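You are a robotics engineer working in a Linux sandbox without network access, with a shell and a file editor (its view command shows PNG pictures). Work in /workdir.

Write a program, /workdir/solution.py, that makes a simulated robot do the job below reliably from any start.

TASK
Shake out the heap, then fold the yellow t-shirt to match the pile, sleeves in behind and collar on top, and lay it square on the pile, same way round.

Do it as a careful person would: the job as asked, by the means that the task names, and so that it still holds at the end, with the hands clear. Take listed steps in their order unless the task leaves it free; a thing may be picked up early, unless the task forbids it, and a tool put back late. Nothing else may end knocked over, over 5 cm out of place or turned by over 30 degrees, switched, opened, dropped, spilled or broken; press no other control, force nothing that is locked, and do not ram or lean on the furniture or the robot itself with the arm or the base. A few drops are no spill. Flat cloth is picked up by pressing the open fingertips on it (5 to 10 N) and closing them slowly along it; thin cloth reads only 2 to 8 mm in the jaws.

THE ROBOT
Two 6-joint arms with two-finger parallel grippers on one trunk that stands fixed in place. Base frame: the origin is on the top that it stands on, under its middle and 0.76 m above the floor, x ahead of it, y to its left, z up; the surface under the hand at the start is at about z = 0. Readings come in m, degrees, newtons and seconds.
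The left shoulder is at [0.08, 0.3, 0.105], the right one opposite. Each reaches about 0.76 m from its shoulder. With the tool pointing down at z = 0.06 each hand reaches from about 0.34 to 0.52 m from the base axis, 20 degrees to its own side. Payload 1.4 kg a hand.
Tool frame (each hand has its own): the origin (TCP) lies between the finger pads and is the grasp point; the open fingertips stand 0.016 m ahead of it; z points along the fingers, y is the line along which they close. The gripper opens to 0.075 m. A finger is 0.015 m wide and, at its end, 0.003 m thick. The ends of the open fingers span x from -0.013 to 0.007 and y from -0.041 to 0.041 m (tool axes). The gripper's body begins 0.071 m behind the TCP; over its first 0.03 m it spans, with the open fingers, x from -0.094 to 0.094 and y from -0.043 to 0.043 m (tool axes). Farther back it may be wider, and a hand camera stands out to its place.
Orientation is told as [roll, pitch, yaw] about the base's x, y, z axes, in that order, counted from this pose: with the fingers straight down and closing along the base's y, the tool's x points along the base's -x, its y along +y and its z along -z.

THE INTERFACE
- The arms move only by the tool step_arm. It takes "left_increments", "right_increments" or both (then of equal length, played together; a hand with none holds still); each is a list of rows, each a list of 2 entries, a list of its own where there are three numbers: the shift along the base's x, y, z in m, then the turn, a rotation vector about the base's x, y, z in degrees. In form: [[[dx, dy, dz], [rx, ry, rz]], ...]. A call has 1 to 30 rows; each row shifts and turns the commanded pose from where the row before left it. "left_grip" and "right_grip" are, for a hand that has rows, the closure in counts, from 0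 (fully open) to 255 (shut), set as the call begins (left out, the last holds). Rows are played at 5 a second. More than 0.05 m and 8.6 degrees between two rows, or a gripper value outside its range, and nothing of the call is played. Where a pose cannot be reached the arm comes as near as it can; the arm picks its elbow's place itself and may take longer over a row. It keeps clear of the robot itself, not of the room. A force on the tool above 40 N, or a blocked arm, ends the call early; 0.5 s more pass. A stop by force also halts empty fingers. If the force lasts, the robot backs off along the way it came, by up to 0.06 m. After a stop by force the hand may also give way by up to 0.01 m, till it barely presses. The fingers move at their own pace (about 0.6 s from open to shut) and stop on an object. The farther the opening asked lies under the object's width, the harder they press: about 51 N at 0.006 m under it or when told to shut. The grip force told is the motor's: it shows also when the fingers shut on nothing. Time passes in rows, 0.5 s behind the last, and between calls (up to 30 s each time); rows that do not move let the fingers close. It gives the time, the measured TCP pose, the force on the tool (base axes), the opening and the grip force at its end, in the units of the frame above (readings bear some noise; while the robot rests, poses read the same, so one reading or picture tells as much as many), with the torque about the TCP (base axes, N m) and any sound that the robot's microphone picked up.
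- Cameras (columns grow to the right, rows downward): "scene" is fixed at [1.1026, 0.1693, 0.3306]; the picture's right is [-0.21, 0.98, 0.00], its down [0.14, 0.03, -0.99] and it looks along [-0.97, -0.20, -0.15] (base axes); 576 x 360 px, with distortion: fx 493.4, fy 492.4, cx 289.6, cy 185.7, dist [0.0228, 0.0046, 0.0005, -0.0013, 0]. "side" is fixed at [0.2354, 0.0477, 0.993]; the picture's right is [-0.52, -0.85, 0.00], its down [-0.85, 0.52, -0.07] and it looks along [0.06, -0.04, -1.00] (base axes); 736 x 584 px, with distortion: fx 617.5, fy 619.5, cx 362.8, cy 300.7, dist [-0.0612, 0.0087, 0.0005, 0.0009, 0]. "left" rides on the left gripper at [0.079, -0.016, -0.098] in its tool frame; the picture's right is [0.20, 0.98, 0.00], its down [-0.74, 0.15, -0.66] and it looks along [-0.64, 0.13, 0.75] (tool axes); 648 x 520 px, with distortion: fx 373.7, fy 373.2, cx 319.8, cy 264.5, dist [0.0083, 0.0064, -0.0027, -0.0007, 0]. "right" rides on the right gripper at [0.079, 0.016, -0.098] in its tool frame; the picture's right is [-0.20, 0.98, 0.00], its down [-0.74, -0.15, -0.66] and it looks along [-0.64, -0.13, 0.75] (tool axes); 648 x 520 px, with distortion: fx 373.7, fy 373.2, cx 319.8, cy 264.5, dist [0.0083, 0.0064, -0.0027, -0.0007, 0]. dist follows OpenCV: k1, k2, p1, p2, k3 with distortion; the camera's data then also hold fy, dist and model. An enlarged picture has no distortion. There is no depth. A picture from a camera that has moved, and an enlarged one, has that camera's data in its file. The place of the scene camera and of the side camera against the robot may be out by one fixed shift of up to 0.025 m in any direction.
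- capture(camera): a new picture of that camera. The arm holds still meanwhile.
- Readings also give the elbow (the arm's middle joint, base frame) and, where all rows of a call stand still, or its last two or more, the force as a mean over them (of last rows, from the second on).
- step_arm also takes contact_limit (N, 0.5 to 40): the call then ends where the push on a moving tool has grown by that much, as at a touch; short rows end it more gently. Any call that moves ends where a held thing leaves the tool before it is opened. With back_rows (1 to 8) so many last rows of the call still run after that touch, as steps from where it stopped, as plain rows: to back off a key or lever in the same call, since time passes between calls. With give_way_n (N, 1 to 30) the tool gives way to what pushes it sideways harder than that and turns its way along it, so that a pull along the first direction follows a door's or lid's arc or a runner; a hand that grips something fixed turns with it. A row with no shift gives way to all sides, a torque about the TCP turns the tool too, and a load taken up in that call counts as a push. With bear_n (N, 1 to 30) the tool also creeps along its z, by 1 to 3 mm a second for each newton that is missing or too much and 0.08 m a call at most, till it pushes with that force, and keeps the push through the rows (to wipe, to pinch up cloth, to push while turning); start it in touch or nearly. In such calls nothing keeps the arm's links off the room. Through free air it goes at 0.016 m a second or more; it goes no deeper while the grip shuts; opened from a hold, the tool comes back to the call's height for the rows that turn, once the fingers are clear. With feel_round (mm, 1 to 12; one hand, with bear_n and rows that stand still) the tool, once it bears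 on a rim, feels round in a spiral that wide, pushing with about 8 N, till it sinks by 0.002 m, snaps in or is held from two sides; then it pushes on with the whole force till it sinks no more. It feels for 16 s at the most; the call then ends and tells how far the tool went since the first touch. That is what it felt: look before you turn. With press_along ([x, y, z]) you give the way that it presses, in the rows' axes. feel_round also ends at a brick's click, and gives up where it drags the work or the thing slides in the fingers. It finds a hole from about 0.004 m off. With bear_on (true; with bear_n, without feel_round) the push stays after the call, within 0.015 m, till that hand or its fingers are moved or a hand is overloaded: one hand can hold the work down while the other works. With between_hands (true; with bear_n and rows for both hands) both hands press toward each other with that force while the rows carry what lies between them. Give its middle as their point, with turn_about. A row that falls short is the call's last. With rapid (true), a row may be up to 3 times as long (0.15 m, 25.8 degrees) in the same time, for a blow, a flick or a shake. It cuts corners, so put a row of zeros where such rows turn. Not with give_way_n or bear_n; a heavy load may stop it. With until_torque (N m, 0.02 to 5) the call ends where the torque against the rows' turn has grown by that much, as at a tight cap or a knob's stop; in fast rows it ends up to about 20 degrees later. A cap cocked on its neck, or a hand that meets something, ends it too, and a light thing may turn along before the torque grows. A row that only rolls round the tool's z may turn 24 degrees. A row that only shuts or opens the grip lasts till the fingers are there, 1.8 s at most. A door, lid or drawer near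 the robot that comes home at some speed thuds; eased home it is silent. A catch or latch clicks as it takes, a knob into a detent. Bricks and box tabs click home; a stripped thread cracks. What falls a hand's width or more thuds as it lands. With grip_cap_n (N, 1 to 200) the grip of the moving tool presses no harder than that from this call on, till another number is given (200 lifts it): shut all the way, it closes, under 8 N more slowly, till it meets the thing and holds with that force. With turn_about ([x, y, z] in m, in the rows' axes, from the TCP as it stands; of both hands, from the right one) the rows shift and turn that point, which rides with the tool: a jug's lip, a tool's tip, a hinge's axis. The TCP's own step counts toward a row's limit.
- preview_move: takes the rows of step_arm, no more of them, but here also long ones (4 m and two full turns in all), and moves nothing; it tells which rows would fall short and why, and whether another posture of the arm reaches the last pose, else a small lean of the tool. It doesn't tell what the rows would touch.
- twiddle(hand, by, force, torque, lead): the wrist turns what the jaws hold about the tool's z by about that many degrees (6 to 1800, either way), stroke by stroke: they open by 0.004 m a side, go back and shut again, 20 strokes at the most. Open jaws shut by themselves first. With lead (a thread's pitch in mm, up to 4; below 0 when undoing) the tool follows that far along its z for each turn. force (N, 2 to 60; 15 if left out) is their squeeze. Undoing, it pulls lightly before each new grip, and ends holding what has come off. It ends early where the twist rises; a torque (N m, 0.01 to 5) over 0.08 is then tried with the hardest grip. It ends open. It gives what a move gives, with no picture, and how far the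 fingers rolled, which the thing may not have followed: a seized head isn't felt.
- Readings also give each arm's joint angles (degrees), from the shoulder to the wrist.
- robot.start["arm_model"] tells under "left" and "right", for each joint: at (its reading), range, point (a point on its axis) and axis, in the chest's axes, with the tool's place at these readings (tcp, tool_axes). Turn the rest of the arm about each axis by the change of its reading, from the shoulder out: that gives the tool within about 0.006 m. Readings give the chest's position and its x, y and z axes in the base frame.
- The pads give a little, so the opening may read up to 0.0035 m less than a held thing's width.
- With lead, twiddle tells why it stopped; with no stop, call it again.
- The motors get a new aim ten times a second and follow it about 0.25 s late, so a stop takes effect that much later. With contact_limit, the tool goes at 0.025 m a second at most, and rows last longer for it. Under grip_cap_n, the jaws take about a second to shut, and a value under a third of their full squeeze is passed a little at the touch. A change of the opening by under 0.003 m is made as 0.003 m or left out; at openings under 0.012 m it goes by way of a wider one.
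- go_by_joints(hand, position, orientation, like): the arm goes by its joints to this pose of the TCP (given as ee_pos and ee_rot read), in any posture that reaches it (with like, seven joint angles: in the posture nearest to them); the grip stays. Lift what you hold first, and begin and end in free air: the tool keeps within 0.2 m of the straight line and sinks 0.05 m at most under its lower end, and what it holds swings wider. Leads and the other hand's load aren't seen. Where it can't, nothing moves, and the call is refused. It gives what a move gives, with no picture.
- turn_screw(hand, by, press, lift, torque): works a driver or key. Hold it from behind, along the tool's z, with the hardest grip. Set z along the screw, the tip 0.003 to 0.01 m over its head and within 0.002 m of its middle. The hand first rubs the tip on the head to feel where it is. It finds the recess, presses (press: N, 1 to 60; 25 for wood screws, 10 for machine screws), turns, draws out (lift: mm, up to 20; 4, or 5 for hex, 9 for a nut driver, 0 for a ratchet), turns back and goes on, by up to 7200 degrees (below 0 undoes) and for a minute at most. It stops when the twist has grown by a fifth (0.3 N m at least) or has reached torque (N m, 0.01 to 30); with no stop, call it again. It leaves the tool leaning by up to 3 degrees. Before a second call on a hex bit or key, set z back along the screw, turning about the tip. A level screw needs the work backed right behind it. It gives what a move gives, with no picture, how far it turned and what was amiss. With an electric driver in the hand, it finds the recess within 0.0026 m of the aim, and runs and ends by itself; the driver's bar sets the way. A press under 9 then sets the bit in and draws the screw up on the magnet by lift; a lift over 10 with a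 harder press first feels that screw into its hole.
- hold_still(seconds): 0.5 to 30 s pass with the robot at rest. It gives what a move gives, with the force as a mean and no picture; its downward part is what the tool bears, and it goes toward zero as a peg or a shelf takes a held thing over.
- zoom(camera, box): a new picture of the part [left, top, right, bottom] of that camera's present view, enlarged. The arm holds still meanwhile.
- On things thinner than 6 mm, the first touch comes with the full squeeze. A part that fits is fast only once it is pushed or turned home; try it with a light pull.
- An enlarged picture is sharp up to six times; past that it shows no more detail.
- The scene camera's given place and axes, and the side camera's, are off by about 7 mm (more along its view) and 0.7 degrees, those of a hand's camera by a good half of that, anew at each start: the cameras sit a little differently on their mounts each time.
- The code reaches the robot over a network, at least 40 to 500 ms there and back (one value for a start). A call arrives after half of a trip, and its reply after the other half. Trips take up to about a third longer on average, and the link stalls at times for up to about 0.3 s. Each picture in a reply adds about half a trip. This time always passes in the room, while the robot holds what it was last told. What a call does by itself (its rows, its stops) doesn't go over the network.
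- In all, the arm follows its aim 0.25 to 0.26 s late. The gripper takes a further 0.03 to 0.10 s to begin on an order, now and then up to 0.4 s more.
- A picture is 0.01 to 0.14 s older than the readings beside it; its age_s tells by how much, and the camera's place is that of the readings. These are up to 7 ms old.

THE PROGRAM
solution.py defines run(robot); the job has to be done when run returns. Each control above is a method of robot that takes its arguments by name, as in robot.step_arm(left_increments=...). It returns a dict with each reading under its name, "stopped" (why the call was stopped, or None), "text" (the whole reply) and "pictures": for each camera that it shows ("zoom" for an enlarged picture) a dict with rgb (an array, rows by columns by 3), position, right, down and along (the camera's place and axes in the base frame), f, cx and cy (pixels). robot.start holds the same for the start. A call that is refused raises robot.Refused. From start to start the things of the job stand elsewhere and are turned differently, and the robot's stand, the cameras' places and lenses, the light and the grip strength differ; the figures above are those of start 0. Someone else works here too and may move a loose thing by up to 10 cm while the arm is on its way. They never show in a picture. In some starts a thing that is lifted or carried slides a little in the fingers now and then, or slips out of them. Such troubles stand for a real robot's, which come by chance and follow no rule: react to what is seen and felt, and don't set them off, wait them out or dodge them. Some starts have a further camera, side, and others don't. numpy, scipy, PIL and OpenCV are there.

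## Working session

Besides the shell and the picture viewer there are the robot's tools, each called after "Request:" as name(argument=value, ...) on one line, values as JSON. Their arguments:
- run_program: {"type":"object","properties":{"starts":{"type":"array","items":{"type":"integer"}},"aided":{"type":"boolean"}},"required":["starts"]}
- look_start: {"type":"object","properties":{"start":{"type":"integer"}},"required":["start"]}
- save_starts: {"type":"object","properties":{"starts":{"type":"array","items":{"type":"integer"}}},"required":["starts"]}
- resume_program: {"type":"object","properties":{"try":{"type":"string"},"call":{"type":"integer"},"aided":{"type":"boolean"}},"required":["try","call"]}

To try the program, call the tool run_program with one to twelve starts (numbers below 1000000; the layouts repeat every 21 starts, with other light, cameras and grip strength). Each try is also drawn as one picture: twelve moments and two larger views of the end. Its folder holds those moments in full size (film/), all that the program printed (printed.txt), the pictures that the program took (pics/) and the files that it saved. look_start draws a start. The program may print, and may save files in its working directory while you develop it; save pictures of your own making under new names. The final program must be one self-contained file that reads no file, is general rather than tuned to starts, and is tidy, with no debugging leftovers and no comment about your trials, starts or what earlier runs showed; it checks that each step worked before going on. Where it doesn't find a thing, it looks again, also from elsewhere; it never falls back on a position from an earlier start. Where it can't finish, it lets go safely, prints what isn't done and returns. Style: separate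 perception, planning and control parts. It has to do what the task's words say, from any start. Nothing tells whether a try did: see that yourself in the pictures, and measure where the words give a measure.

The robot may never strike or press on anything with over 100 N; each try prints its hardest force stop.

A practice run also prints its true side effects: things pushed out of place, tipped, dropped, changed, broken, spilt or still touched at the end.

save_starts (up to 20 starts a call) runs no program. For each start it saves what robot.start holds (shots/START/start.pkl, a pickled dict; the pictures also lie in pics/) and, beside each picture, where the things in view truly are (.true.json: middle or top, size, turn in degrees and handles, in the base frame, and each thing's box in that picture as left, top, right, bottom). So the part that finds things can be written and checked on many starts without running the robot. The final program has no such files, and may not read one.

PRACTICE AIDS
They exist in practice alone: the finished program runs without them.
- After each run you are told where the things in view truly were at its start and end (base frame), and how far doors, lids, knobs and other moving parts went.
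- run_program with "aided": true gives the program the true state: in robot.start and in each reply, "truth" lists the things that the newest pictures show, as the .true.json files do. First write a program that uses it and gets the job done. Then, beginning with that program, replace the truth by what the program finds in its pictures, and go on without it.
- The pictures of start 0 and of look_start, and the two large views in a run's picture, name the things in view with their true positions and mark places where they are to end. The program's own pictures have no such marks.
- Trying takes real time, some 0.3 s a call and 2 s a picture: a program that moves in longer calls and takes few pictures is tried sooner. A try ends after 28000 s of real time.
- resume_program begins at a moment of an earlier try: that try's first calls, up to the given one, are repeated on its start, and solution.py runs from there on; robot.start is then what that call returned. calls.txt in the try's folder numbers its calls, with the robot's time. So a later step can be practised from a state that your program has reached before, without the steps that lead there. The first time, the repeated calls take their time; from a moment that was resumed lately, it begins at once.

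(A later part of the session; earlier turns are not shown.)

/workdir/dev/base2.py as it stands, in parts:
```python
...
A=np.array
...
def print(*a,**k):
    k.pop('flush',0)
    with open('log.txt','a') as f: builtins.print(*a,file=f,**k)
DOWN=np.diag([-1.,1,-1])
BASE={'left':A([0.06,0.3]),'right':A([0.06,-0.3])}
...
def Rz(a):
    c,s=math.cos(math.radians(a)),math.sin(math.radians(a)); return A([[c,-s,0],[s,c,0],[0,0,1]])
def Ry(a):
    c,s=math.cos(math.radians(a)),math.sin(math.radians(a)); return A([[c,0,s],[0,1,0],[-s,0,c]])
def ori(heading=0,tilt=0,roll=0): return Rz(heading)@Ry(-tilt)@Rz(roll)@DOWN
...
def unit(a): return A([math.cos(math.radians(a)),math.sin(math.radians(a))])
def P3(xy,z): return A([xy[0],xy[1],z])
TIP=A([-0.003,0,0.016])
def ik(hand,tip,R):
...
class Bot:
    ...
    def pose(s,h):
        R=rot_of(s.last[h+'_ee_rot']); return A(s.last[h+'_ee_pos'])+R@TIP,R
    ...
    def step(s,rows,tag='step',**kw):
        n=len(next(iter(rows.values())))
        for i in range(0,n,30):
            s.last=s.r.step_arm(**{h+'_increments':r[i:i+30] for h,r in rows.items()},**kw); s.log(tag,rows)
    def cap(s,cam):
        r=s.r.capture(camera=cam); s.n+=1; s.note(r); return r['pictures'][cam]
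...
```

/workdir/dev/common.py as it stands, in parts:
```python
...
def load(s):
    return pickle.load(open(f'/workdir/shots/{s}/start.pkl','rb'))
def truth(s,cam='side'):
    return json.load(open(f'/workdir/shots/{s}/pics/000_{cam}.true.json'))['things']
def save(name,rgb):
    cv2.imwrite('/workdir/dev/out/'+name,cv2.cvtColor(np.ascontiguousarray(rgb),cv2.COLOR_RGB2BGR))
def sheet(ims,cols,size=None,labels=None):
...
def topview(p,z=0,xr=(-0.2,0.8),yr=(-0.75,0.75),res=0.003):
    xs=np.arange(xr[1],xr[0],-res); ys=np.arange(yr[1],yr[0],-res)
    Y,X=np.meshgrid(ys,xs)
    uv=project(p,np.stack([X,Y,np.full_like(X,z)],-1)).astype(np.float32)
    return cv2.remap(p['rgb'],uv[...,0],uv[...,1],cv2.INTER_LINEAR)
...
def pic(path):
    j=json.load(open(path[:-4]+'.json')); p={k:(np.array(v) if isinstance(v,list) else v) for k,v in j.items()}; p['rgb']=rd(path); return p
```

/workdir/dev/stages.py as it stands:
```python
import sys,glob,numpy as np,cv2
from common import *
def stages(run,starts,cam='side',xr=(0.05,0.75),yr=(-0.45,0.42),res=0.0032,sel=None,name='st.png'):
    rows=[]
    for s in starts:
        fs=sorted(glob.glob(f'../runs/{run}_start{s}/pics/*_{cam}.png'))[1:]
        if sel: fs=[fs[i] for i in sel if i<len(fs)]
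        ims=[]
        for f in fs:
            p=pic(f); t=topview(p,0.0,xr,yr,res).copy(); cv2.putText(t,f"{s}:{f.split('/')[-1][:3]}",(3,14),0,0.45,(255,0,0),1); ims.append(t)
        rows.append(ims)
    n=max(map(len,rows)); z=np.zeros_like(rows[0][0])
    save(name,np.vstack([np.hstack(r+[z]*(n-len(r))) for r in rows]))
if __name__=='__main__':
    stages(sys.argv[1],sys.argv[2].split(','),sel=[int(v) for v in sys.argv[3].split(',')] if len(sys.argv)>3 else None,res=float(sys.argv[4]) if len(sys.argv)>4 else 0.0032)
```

View /workdir/dev/out/st.png

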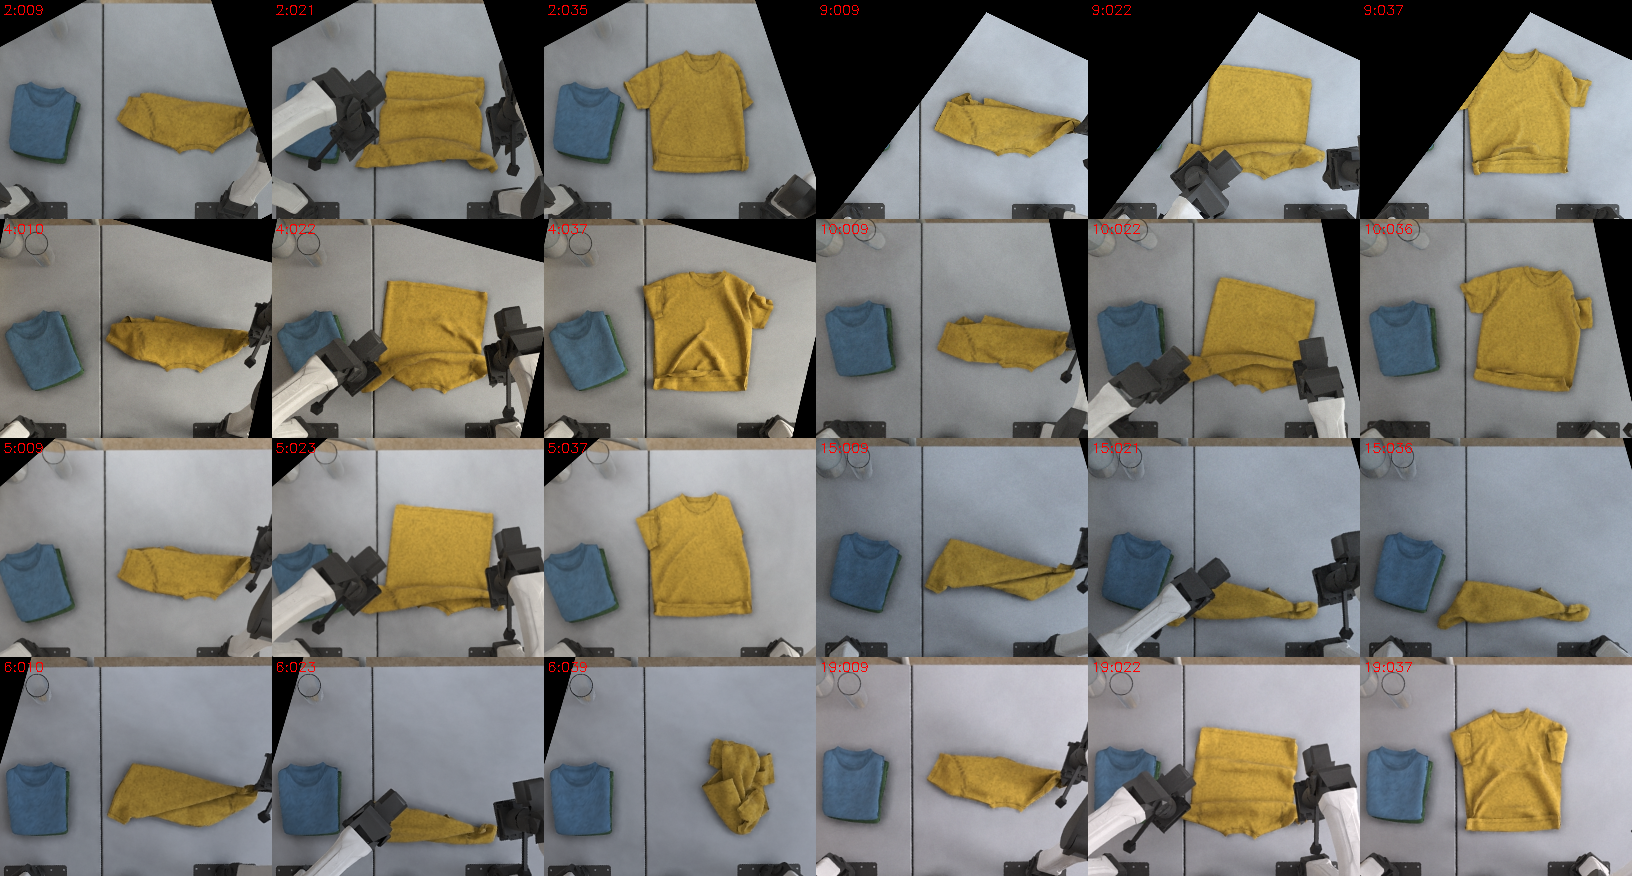

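```bash
cd /workdir/dev; python3 - <<'E'
from stages import *
stages('006',['2','5','9','10'],sel=[3,4,5,6,7,8],xr=(0.12,0.72),yr=(-0.34,0.40),res=0.0027)
E
```

```text
(no output)
```

View /workdir/dev/out/st.png

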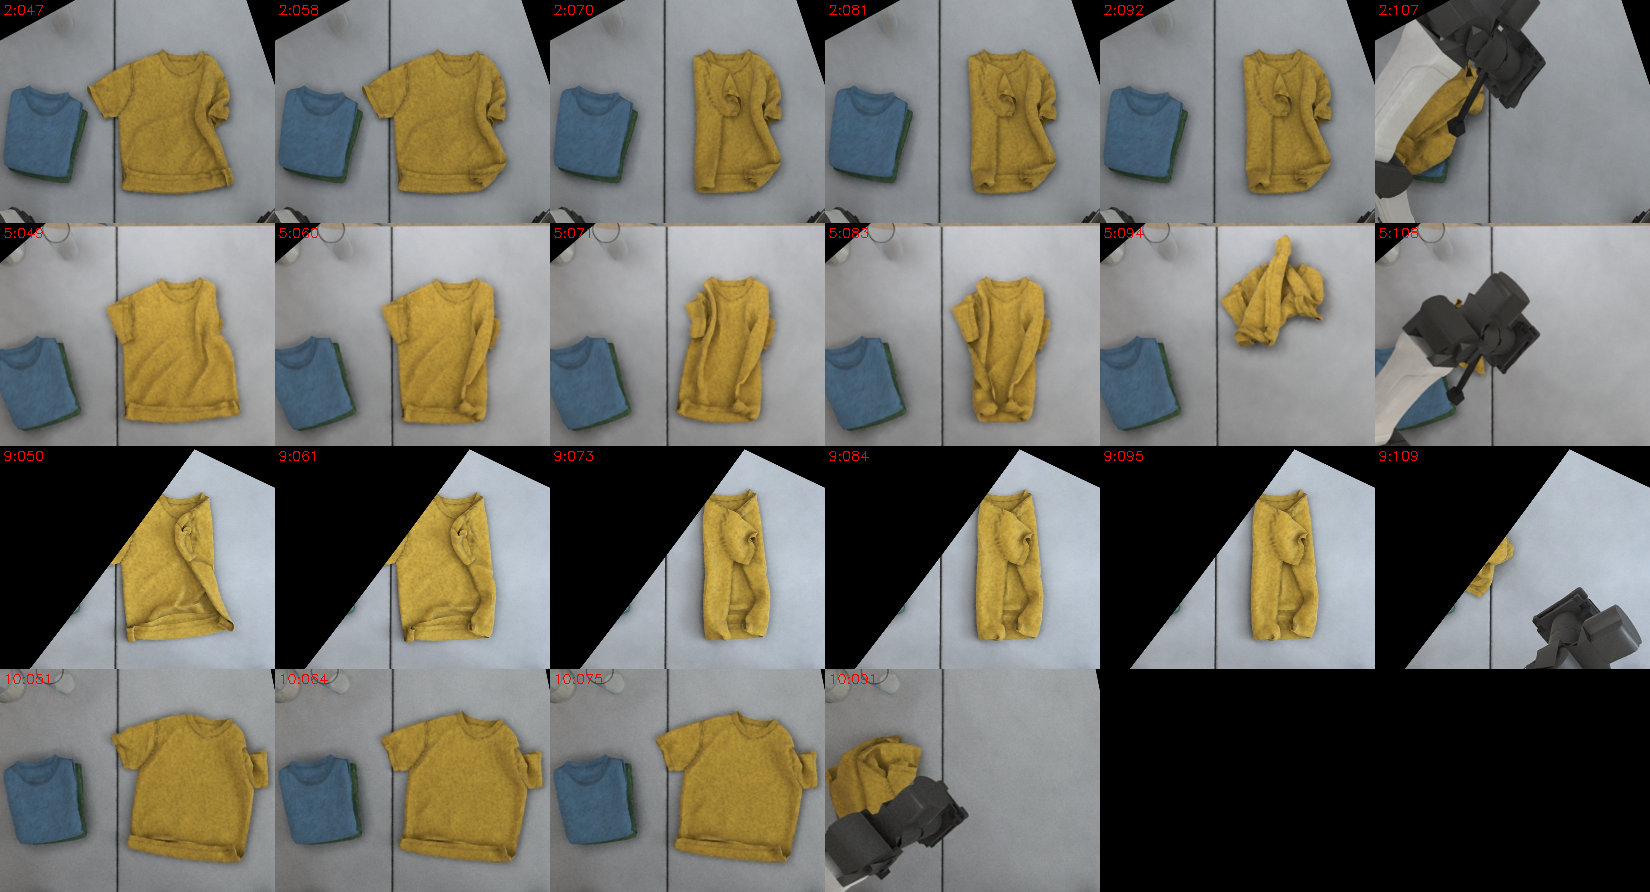

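```bash
cd /workdir/dev; cat layouts.py; cat fit0.py | head -30; python3 - <<'E'
from common import *
import json
print(json.dumps(truth(0,'side')[0])[:900])
ims=[]
for s in [1,12,13,0,3,7,11,20,16,17,18,8]:
    st=load(s); t=topview(st['pictures']['side'],0,(-0.15,0.85),(-0.7,0.6),0.0033).copy()
    for x in np.arange(0,0.81,0.2): cv2.line(t,(0,int((0.85-x)/0.0033)),(6,int((0.85-x)/0.0033)),(255,0,0),2)
    for x in np.arange(0,0.81,0.1):
        for y in np.arange(-0.6,0.61,0.1): cv2.circle(t,(int((0.6-y)/0.0033),int((0.85-x)/0.0033)),1,(255,0,0),-1)
    ims.append(t)
save('lay.png',sheet(ims,4,labels=[1,12,13,0,3,7,11,20,16,17,18,8]))
E
```

```text
from common import *
def layout(s):
    T={}
    for k in (s,s+21):
        if k<40:
            for c in ('scene','side','left','right'):
                for t in truth(k,c): T[t['name']]=t
    if 'water carafe' in T: a=T['water carafe']['yaw']-180; c=np.array(T['water carafe']['centre'][:2]); ref=np.array([0.66,0.378])
    elif 'fruit bowl' in T: a=T['fruit bowl']['yaw']-180; c=np.array(T['fruit bowl']['centre'][:2]); ref=np.array([0.605,0.553])
    else: return None,T
    a=np.radians(a); R=np.array([[np.cos(a),-np.sin(a)],[np.sin(a),np.cos(a)]])
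    return (np.array([[-0.078,-0.616],[0.722,-0.616],[0.722,0.69],[-0.078,0.69]])-ref)@R.T+c,T
if __name__=='__main__':
    for s in range(21):
        p,T=layout(s); b=T.get('folded blue t-shirt')
        print(s,None if p is None else p.round(2).tolist(),b and (b['centre'][:2],(b['yaw']+90)%360),T.get('glass',{}).get('centre'))
from layouts import *
half=[(0,0),(0,.153),(.13,.157),(.26,.158),(.24,.19),(.31,.245),(.39,.135),(.44,.057)]
poly=np.array(half+[(s,-t) for s,t in half[::-1]])
pts=np.concatenate([np.linspace(poly[i],poly[(i+1)%len(poly)],4,endpoint=False) for i in range(len(poly))])-[0.22,0]
res=0.005
def grid(p): return np.round((np.asarray(p)+[0.3,1.0])/res).astype(int)
def rect(c,yaw,a,b):
    r=np.radians(yaw); R=np.array([[np.cos(r),-np.sin(r)],[np.sin(r),np.cos(r)]]); return np.array([[a,b],[a,-b],[-a,-b],[-a,b]])@R.T+c
for s in (0,1,3,7,11,12,13,16,20,2,4,10,8):
    tp,T=layout(s); b=T['folded blue t-shirt']
    m=np.zeros((300,400),np.uint8); cv2.fillPoly(m,[grid(tp)[:,::-1].astype(np.int32)],1)
    cv2.fillPoly(m,[grid(rect(b['centre'][:2],b['yaw'],0.1,0.12))[:,::-1].astype(np.int32)],0)
    cv2.circle(m,tuple(int(v) for v in grid([0,0])[::-1]),10,0,-1)
    for y in (-.3,.3): cv2.fillPoly(m,[grid(rect([0.06,y],0,0.036,0.1))[:,::-1].astype(np.int32)],0)
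    m[:grid([0.04,0])[0]]=0
    D=(cv2.distanceTransform(m,cv2.DIST_L2,5)-cv2.distanceTransform(1-m,cv2.DIST_L2,5))*res
    out=[]
    for th in range(0,360,30):
        best=(-9,)
        for t in (th-10,th,th+10):
            r=np.radians(t); q=pts@np.array([[np.cos(r),np.sin(r)],[-np.sin(r),np.cos(r)]])
            X,Y=np.meshgrid(np.arange(.2,.46,.01),np.arange(-.2,.2,.01)); C=np.c_[X.ravel(),Y.ravel()]
            g=grid(C[:,None]+q); v=D[g[...,0],g[...,1]].min(1); i=v.argmax()
            if v[i]>best[0]: best=(v[i],t,C[i])
        out.append('%3d:%+3.0f(%2.0f,%3.0f)'%(best[1],best[0]*100,best[2][0]*100,best[2][1]*100))
    print(s,' '.join(out))
{"name": "yellow t-shirt", "centre": [0.313, 0.003, 0.033], "corners": [[0.195, 0.041, 0.005], [0.214, -0.033, 0.042], [0.369, -0.06, 0.003], [0.421, 0.039, 0.005]], "top_z": 0.116, "own_corners": [[0.352, 0.069, 0.002], [0.328, 0.021, 0.001], [0.21, 0.028, 0.001], [0.405, 0.008, 0.001]], "lies_open": 0.19, "neck": [0.245, -0.041, 0.003], "box": [298, 239, 410, 370]}
```

View /workdir/dev/out/lay.png

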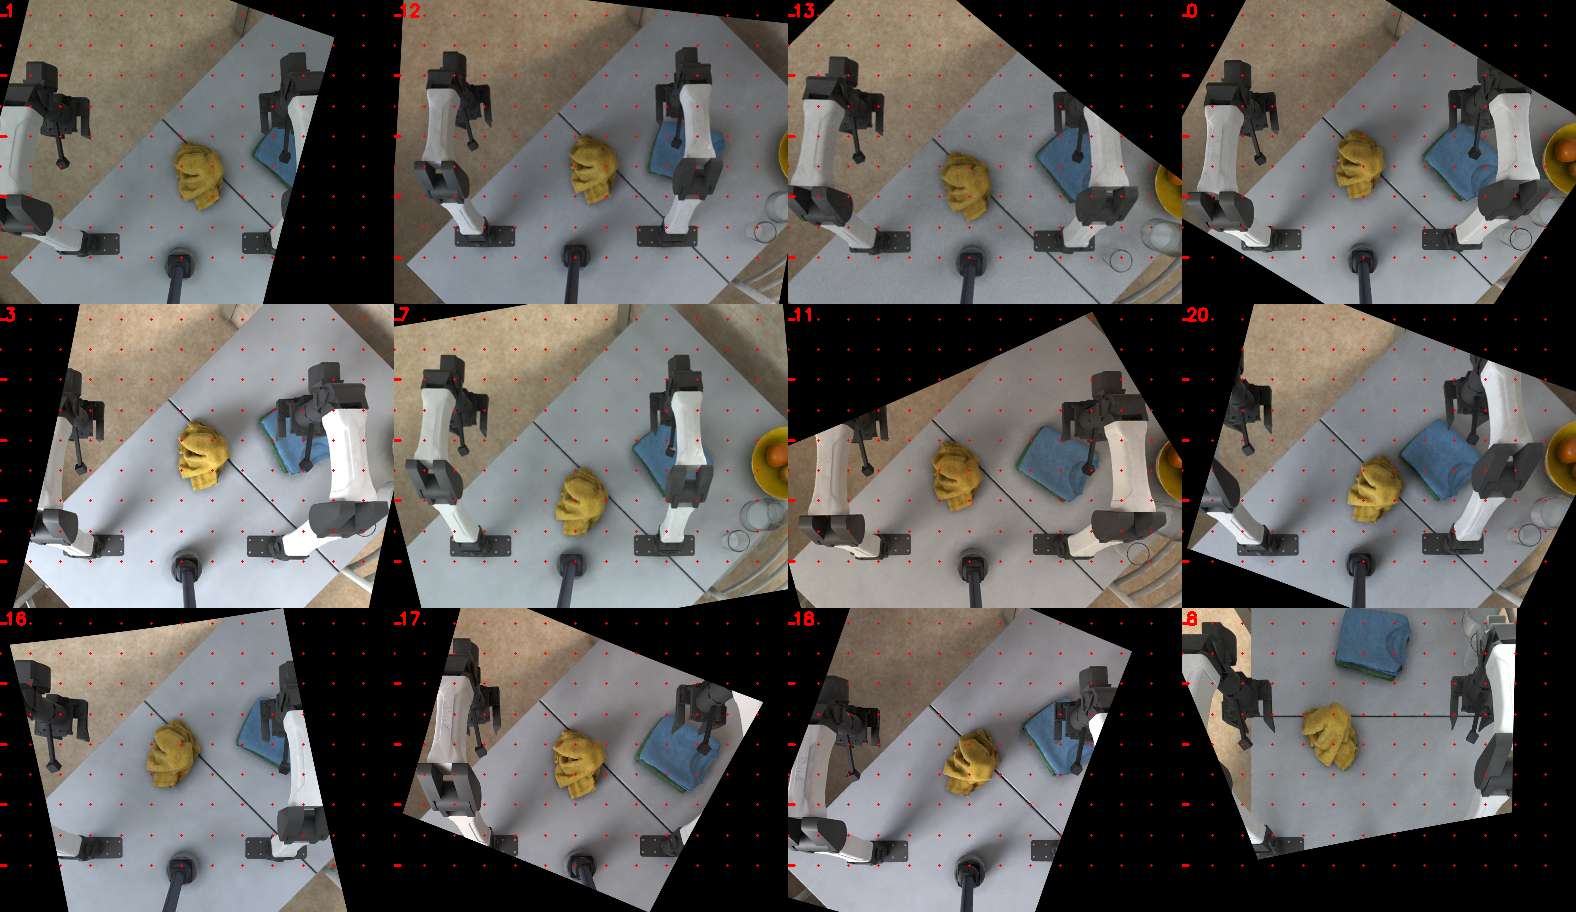

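```bash
cd /workdir/dev; ls ../runs/005_start0/pics ../runs/004_start0/pics | tr '\n' ' '; python3 - <<'E'
from common import *
import glob,re
ims=[];lab=[]
for run,ss in (('006',[2,4,5,6,9,10,15,19]),('005',[2,4,5,6,19,0,17,20])):
    for s in ss:
        f=sorted(glob.glob(f'../runs/{run}_start{s}/pics/*_side.png'))[1]
        p=pic(f); t=topview(p,0.005,(0.1,0.55),(-0.45,0.25),0.0018); ims.append(t); lab.append(f'{run}:{s}')
save('s1.png',sheet(ims,4,labels=lab))
E
```

```text
../runs/004_start0/pics: 000_left.json 000_left.png 000_right.json 000_right.png 000_scene.json 000_scene.png 000_side.json 000_side.png 002_left.json 002_left.png 009_left.json 009_left.png 012_scene.json 012_scene.png 014_scene.json 014_scene.png 015_side.json 015_side.png  ../runs/005_start0/pics: 000_left.json 000_left.png 000_right.json 000_right.png 000_scene.json 000_scene.png 000_side.json 000_side.png 009_scene.json 009_scene.png 011_side.json 011_side.png 014_right.json 014_right.png 022_scene.json 022_scene.png 024_scene.json 024_scene.png 026_side.json 026_side.png 030_side.json 030_side.png 031_zoom.json 031_zoom.png 032_scene.json 032_scene.png 
```

View /workdir/dev/out/s1.png

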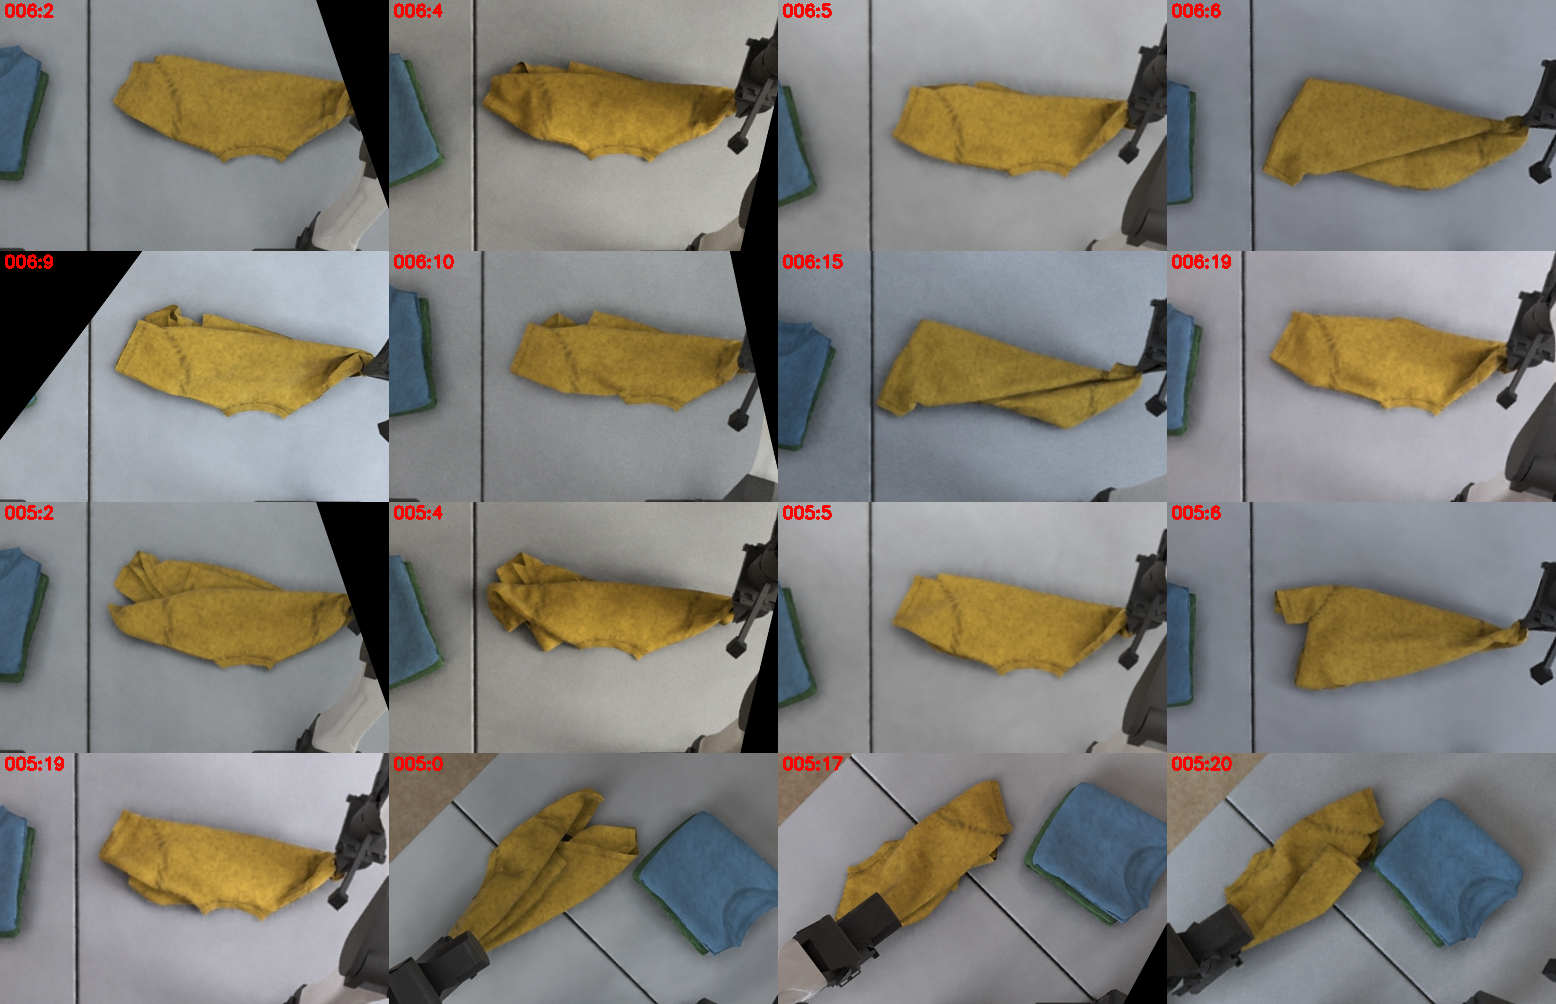

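```bash
cd /workdir/dev; cat fake.py; cat > look0.py <<'E'
exec(open('base2.py').read())
from common import load
st=load(2)
def fk(hand,q):
    q1,q2,q4,q5,q6,q7=q
    e=math.radians(q4-13.75); a2=math.radians(q2)
    u=0.264*math.sin(a2)+0.2522*math.sin(a2+e); v=0.264*math.cos(a2)+0.2522*math.cos(a2+e)
    pitch=q5-90+q2+q4; a=math.radians(pitch)
    r=u+0.074*math.cos(a)+0.02; z=v-0.074*math.sin(a)+0.105
    W=P3(BASE[hand]+r*unit(q1),z)
    c,s=math.cos(math.radians(q7)),math.sin(math.radians(q7))
    Q=A([[1,0,0],[0,c,-s],[0,s,c]])@A([[0,0,1],[0,1,0],[-1,0,0]])
    R=Rz(q1)@Ry(pitch)@Rz(q6)@Q
    return W+R@(TIP+A([0.044,0,0.1663])),R
if __name__=='__main__':
    q=A([10,20,70,60,15,40.]); p,R=fk('left',q); print(ik('left',p,R))
    from scipy.optimize import differential_evolution as de
    CAM={'left':(A([0.079,-0.016,-0.098]),A([0.2,0.98,0]),A([-0.74,0.15,-0.66]),A([-0.64,0.13,0.75]))}
    G=A([[x,y,0] for x in np.linspace(0.1,0.65,12) for y in np.linspace(-0.3,0.3,13)])
    def score(q,verbose=False):
        p,R=fk('left',q); c,r,d,a=CAM['left']; C=p-R@TIP+R@c
        D=(G-C)@R; z=D@a; u=D@r/z*373+320; v=D@d/z*373+264
        vis=(z>0)&(u>5)&(u<643)&(v>5)&(v<515)&~((v>205)&(abs(u-320)<(v-195)*0.7))
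        inc=(C[2])/np.linalg.norm(G-C,axis=1)
        s=(vis*inc**1.0).mean()
        pen=max(0,0.27-p[1])+max(0,0.26-p[2])+max(0,p[0]-0.5)
        if verbose: print(np.round(q),'tip',p.round(3),'cam',C.round(3),'axis',(R@a).round(2),'vis',vis.mean().round(2),'s',round(s,3),'rpy',Rot.from_matrix(R@DOWN).as_euler('xyz',degrees=True).round(0)); print((vis.reshape(12,13)[::-1,::-1]*1))
        return -s+3*pen
    for seed in range(3):
        r=de(score,[(-100,100),(-60,100),(35,160),(-84,84),(-84,84),(-114,114)],seed=seed,maxiter=150,tol=1e-4); score(r.x,True)
E
python3 look0.py
```

```text
"""kinematic stand-in for the robot: checks rows and catches slips in the code"""
import sys, importlib.util, numpy as np
sys.path.insert(0,'/workdir/dev')
from common import *
from scipy.spatial.transform import Rotation as Rot
class Fake:
    class Refused(Exception): pass
    def __init__(s,n):
        s.start=load(n); s.start['truth']=truth(n)+truth(n,'scene'); s.st=dict(s.start); s.st['text']=''
    def step_arm(s,**k):
        f=3 if k.get('rapid') else 1; st=dict(s.st); lens=set()
        for h in ('left','right'):
            rows=k.get(h+'_increments')
            if rows is None: continue
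            assert 1<=len(rows)<=30; lens.add(len(rows))
            p=np.array(st[h+'_ee_pos']); R=Rot.from_euler('xyz',st[h+'_ee_rot'],degrees=True)
            for d,w in rows:
                assert np.linalg.norm(d)<=0.05*f and np.linalg.norm(w)<=8.6*f,(d,w)
                p=p+d; R=Rot.from_rotvec(w,degrees=True)*R
            st[h+'_ee_pos']=p.round(4).tolist(); st[h+'_ee_rot']=R.as_euler('xyz',degrees=True).round(1).tolist()
            if h+'_grip' in k: st[h+'_grip_width']=round(max(0.004,0.075*(1-k[h+'_grip']/255)),4)
        assert len(lens)==1
        st['time_s']+=lens.pop()*0.2+0.8; s.st=st; return st
    def capture(s,camera): s.st['time_s']+=0.3; return s.st
    def zoom(s,camera,box):
        r=dict(s.st); r['pictures']={'zoom':s.st['pictures'][camera]}; return r
if __name__=='__main__':
    sp=importlib.util.spec_from_file_location('sol','/workdir/solution.py'); m=importlib.util.module_from_spec(sp); sp.loader.exec_module(m)
    for n in sys.argv[1:]: print('=== start',n); m.run(Fake(int(n)))
```

```bash
cd /workdir/dev; tail -41 log.txt; rm log.txt; python3 - <<'E'
from common import *
st=load(2)
print([k for k in st]); p=st['pictures']['left']; print({k:v for k,v in p.items() if k!='rgb'}); print(st['arm_model']['left'])
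E
```

```text
   TRUTH H [[0.153, 0.031, 0.002], [0.205, 0.043, 0.001]] S [[0.275, -0.051, 0.001], [0.166, 0.111, 0.001]] neck [0.306, 0.019, 0.003] c [0.228, 0.044, 0.033] top 0.116 open 0.19 corners [[0.274, -0.071, 0.005], [0.319, -0.009, 0.042], [0.24, 0.127, 0.003], [0.131, 0.103, 0.005]]
[10. 20. 70. 60. 15. 40.]
[  34.  -16.   92.   84.  -53. -114.] tip [0.352 0.293 0.339] cam [0.326 0.337 0.471] axis [ 0.11 -0.26 -0.95] vis 0.84 s 0.633 rpy [ -1.  56. 137.]
[[1 1 1 1 1 1 1 1 1 1 1 0 0]
 [1 1 1 1 1 1 1 1 1 1 1 1 1]
 [1 1 1 1 1 1 1 1 1 1 1 1 1]
 [1 1 1 1 1 1 1 1 1 1 1 1 1]
 [1 1 1 1 1 1 1 1 1 1 1 1 1]
 [1 0 0 1 1 1 1 1 1 1 1 1 1]
 [0 0 0 1 1 1 1 1 1 1 1 1 1]
 [0 0 0 1 1 1 1 1 1 1 1 1 1]
 [0 0 0 1 1 1 1 1 1 1 1 1 1]
 [0 0 0 1 1 1 1 1 1 1 1 1 1]
 [0 0 0 1 1 1 1 1 1 1 1 1 0]
 [0 0 0 1 1 1 1 1 1 1 1 0 0]]
[  28.  -11.   84.   84.  -55. -114.] tip [0.37  0.271 0.364] cam [0.341 0.317 0.495] axis [ 0.14 -0.27 -0.95] vis 0.81 s 0.625 rpy [ -6.  58. 126.]
[[1 1 1 1 1 1 1 1 1 1 1 1 1]
 [1 1 1 1 1 1 1 1 1 1 1 1 1]
 [1 1 1 1 1 1 1 1 1 1 1 1 1]
 [1 1 1 1 1 1 1 1 1 1 1 1 1]
 [1 1 0 0 1 1 1 1 1 1 1 1 1]
 [0 0 0 0 1 1 1 1 1 1 1 1 1]
 [0 0 0 0 1 1 1 1 1 1 1 1 1]
 [0 0 0 0 1 1 1 1 1 1 1 1 1]
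 [0 0 0 0 1 1 1 1 1 1 1 1 1]
 [0 0 0 1 1 1 1 1 1 1 1 1 1]
 [0 0 0 1 1 1 1 1 1 1 1 1 1]
 [0 0 0 1 1 1 1 1 1 1 1 0 0]]
[  27.   -7.   81.   84.  -55. -108.] tip [0.382 0.27  0.362] cam [0.351 0.311 0.493] axis [ 0.17 -0.23 -0.95] vis 0.8 s 0.625 rpy [-13.  57. 116.]
[[1 1 1 1 1 1 1 1 1 1 1 1 0]
 [1 1 1 1 1 1 1 1 1 1 1 1 1]
 [1 1 1 1 1 1 1 1 1 1 1 1 1]
 [1 1 1 1 1 1 1 1 1 1 1 1 1]
 [0 0 0 0 1 1 1 1 1 1 1 1 1]
 [0 0 0 0 1 1 1 1 1 1 1 1 1]
 [0 0 0 1 1 1 1 1 1 1 1 1 1]
 [0 0 0 1 1 1 1 1 1 1 1 1 1]
 [0 0 0 1 1 1 1 1 1 1 1 1 1]
 [0 0 0 1 1 1 1 1 1 1 1 1 1]
 [0 0 1 1 1 1 1 1 1 1 1 0 0]
 [0 0 1 1 1 1 1 1 1 0 0 0 0]]
['stopped', 'text', 'time_s', 'left_ee_pos', 'left_ee_rot', 'left_wrist_force', 'left_ft_torque', 'left_grip_width', 'left_gripper_force', 'left_joint angles', 'left_elbow', 'right_ee_pos', 'right_ee_rot', 'right_wrist_force', 'right_ft_torque', 'right_grip_width', 'right_gripper_force', 'right_joint angles', 'right_elbow', 'chest position', 'chest axes', 'pictures', 'arm_model']
{'position': array([0.3215, 0.2803, 0.21  ]), 'right': array([-0.2037,  0.979 , -0.0029]), 'down': array([0.7462, 0.1572, 0.6469]), 'along': array([ 0.6338,  0.1297, -0.7626]), 'f': 373.7, 'cx': 319.8, 'cy': 264.5, 'fy': 373.2, 'dist': array([ 0.0083,  0.0064, -0.0027, -0.0007,  0.    ]), 'model': 'radial', 'age_s': 0.036}
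{'at': [0.4, 25.66, 0.0, 76.16, 78.9, 89.66, 0.37], 'range': [[-148.0, 173.0], [-88.0, 118.0], [0.0, 0.0], [2.0, 175.0], [-88.0, 88.0], [2.0, 178.0], [-118.0, 118.0]], 'point': [[0.06, 0.3, -0.0409], [0.08, 0.2998, 0.0], [0.08, 0.2998, 0.0], [0.1943, 0.299, 0.238], [0.4464, 0.2973, 0.2466], [0.485, 0.297, 0.1721], [0.445, 0.2971, 0.1373]], 'axis': [[0.0, 0.0, -1.0], [0.007, 1.0, 0.0], [0.0, 0.0, 0.0], [0.007, 1.0, 0.0], [0.007, 1.0, 0.0], [0.9999, -0.007, -0.0125], [0.0125, 0.0059, 0.9999]], 'slides': [False, False, False, False, False, False, False], 'tcp': [0.3994, 0.2963, 0.0069], 'tool_axes': [[-0.9999, 0.0005, 0.0125], [0.0004, 1.0, -0.0059], [-0.0125, -0.0059, -0.9999]]}
```

```bash
cd /workdir/dev; cat > exp7.py <<'E'
def fk(hand,q):
    q1,q2,q4,q5,q6,q7=q
    e=math.radians(q4-13.75); a2=math.radians(q2)
    u=0.264*math.sin(a2)+0.2522*math.sin(a2+e); v=0.264*math.cos(a2)+0.2522*math.cos(a2+e)
    pitch=q5-90+q2+q4; a=math.radians(pitch)
    r=u+0.074*math.cos(a)+0.02; z=v-0.074*math.sin(a)+0.105
    W=P3(BASE[hand]+r*unit(q1),z)
    c,s=math.cos(math.radians(q7)),math.sin(math.radians(q7))
    Q=A([[1,0,0],[0,c,-s],[0,s,c]])@A([[0,0,1],[0,1,0],[-1,0,0]])
    R=Rz(q1)@Ry(pitch)@Rz(q6)@Q
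    return W+R@(TIP+A([0.044,0,0.1663])),R
def inc(a,b): return [((b[0]-b[1]@TIP)-(a[0]-a[1]@TIP)).tolist(),Rot.from_matrix(b[1]@a[1].T).as_rotvec(degrees=True).tolist()]
def joints(b,goal,n,**kw):
    rows={}
    for h,q in goal.items():
        cur=b.pose(h); q0=A([0,25,75,80,0,0.]) if ik(h,*cur) is None else ik(h,*cur); rows[h]=[]
        for i in range(1,n+1):
            nx=fk(h,q0+(A(q)-q0)*i/n); rows[h].append(inc(cur,nx)); cur=nx
    b.step(rows,'joints',**kw)
def preview(b,seq,tag):
    rows={}
    for h,l in seq.items():
        cur=b.pose(h); rows[h+'_increments']=[]
        for p in l: rows[h+'_increments'].append(inc(cur,p)); cur=p
    try:
        r=b.r.preview_move(**rows); print(tag,'::',r['text'].replace('\n',' / '), [k for k in r])
    except b.r.Refused as e: print(tag,'REFUSED',e)
def run(robot):
    b=Bot(robot); c=A(b.truth['yellow t-shirt']['centre']); key=(round(c[0]*1000),round(c[1]*1000))
    M=A([-1,1,1,1,-1,-1]); q=A([34,-16,92,82,-53,-112.])
    if key==(204,36):
        for hd,tl in ((0,0),(0,-20),(0,20),(90,0),(90,20),(90,-20),(180,0),(180,20),(45,0),(135,0)):
            for y in (-0.2,-0.15,-0.1,-0.05,0,0.05,0.1):
                xs=np.arange(0.28,0.05,-0.02)
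                preview(b,{'right':[(A([0.28,y,0.1]),ori(hd/2+20,0))]+[(A([x,y,0.01]),ori(hd,tl)) for x in xs]},f'ONE h{hd} t{tl} y{y}')
    if key==(205,66):
        for x in (0.15,0.2,0.25,0.3,0.4,0.5,0.55):
            for hd,tl in ((0,0),(0,15),(0,30),(45,0),(90,0),(90,20),(-45,0)):
                preview(b,{h:[(A([x,SIDE[h]*s/2,0.02]),ori(-SIDE[h]*hd,tl)) for s in np.arange(0.36,0.07,-0.02)] for h in BASE},f'TWO x{x} h{hd} t{tl}')
        for z,tl in ((0.3,40),(0.45,70)):
            for x in (0.4,0.55):
                preview(b,{h:[(A([x,SIDE[h]*s/2,z]),ori(0,tl)) for s in np.arange(0.36,0.07,-0.02)] for h in BASE},f'TWO x{x} z{z} t{tl}')
    joints(b,{'left':q,'right':q*M},10,rapid=True,left_grip=255,right_grip=255)
    for cam in ('left','right','side'): b.cap(cam)
    q2=A([20,-16,92,82,-20,-112.])
    joints(b,{'left':q2,'right':q2*M},4,rapid=True)
    for cam in ('left','right'): b.cap(cam)
    q3=A([0,-25,110,82,0,0.])
    joints(b,{'left':q3,'right':q3*M},8,rapid=True)
    for cam in ('left','right'): b.cap(cam)
    import json; json.dump(b.truth,open('truth.json','w'))
E
cat base2.py exp7.py > ../solution.py; python3 fake.py 0; cut -c1-250 log.txt; rm -f log.txt truth.json
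```

```text
=== start 0
[1] joints   t=2.8 wall=0 | l [0.355, 0.296, 0.34] [-7.1, 55.8, 131.1] F [-0.3, 0.5, 0.2] w 0.004 | r [0.355, -0.296, 0.34] [7.1, 55.8, -131.1] F [-1.1, -0.2, -0.5] w 0.004 
[5] joints   t=5.3 wall=0 | l [0.349, 0.301, 0.267] [-14.7, 25.7, 124.7] F [-0.3, 0.5, 0.2] w 0.004 | r [0.349, -0.301, 0.267] [14.7, 25.7, -124.7] F [-1.1, -0.2, -0.5] w 0.004 
[8] joints   t=8.3 wall=0 | l [0.225, 0.3, 0.166] [0.0, -13.0, -0.0] F [-0.3, 0.5, 0.2] w 0.004 | r [0.225, -0.3, 0.166] [-0.0, -13.0, 0.0] F [-1.1, -0.2, -0.5] w 0.004 
```

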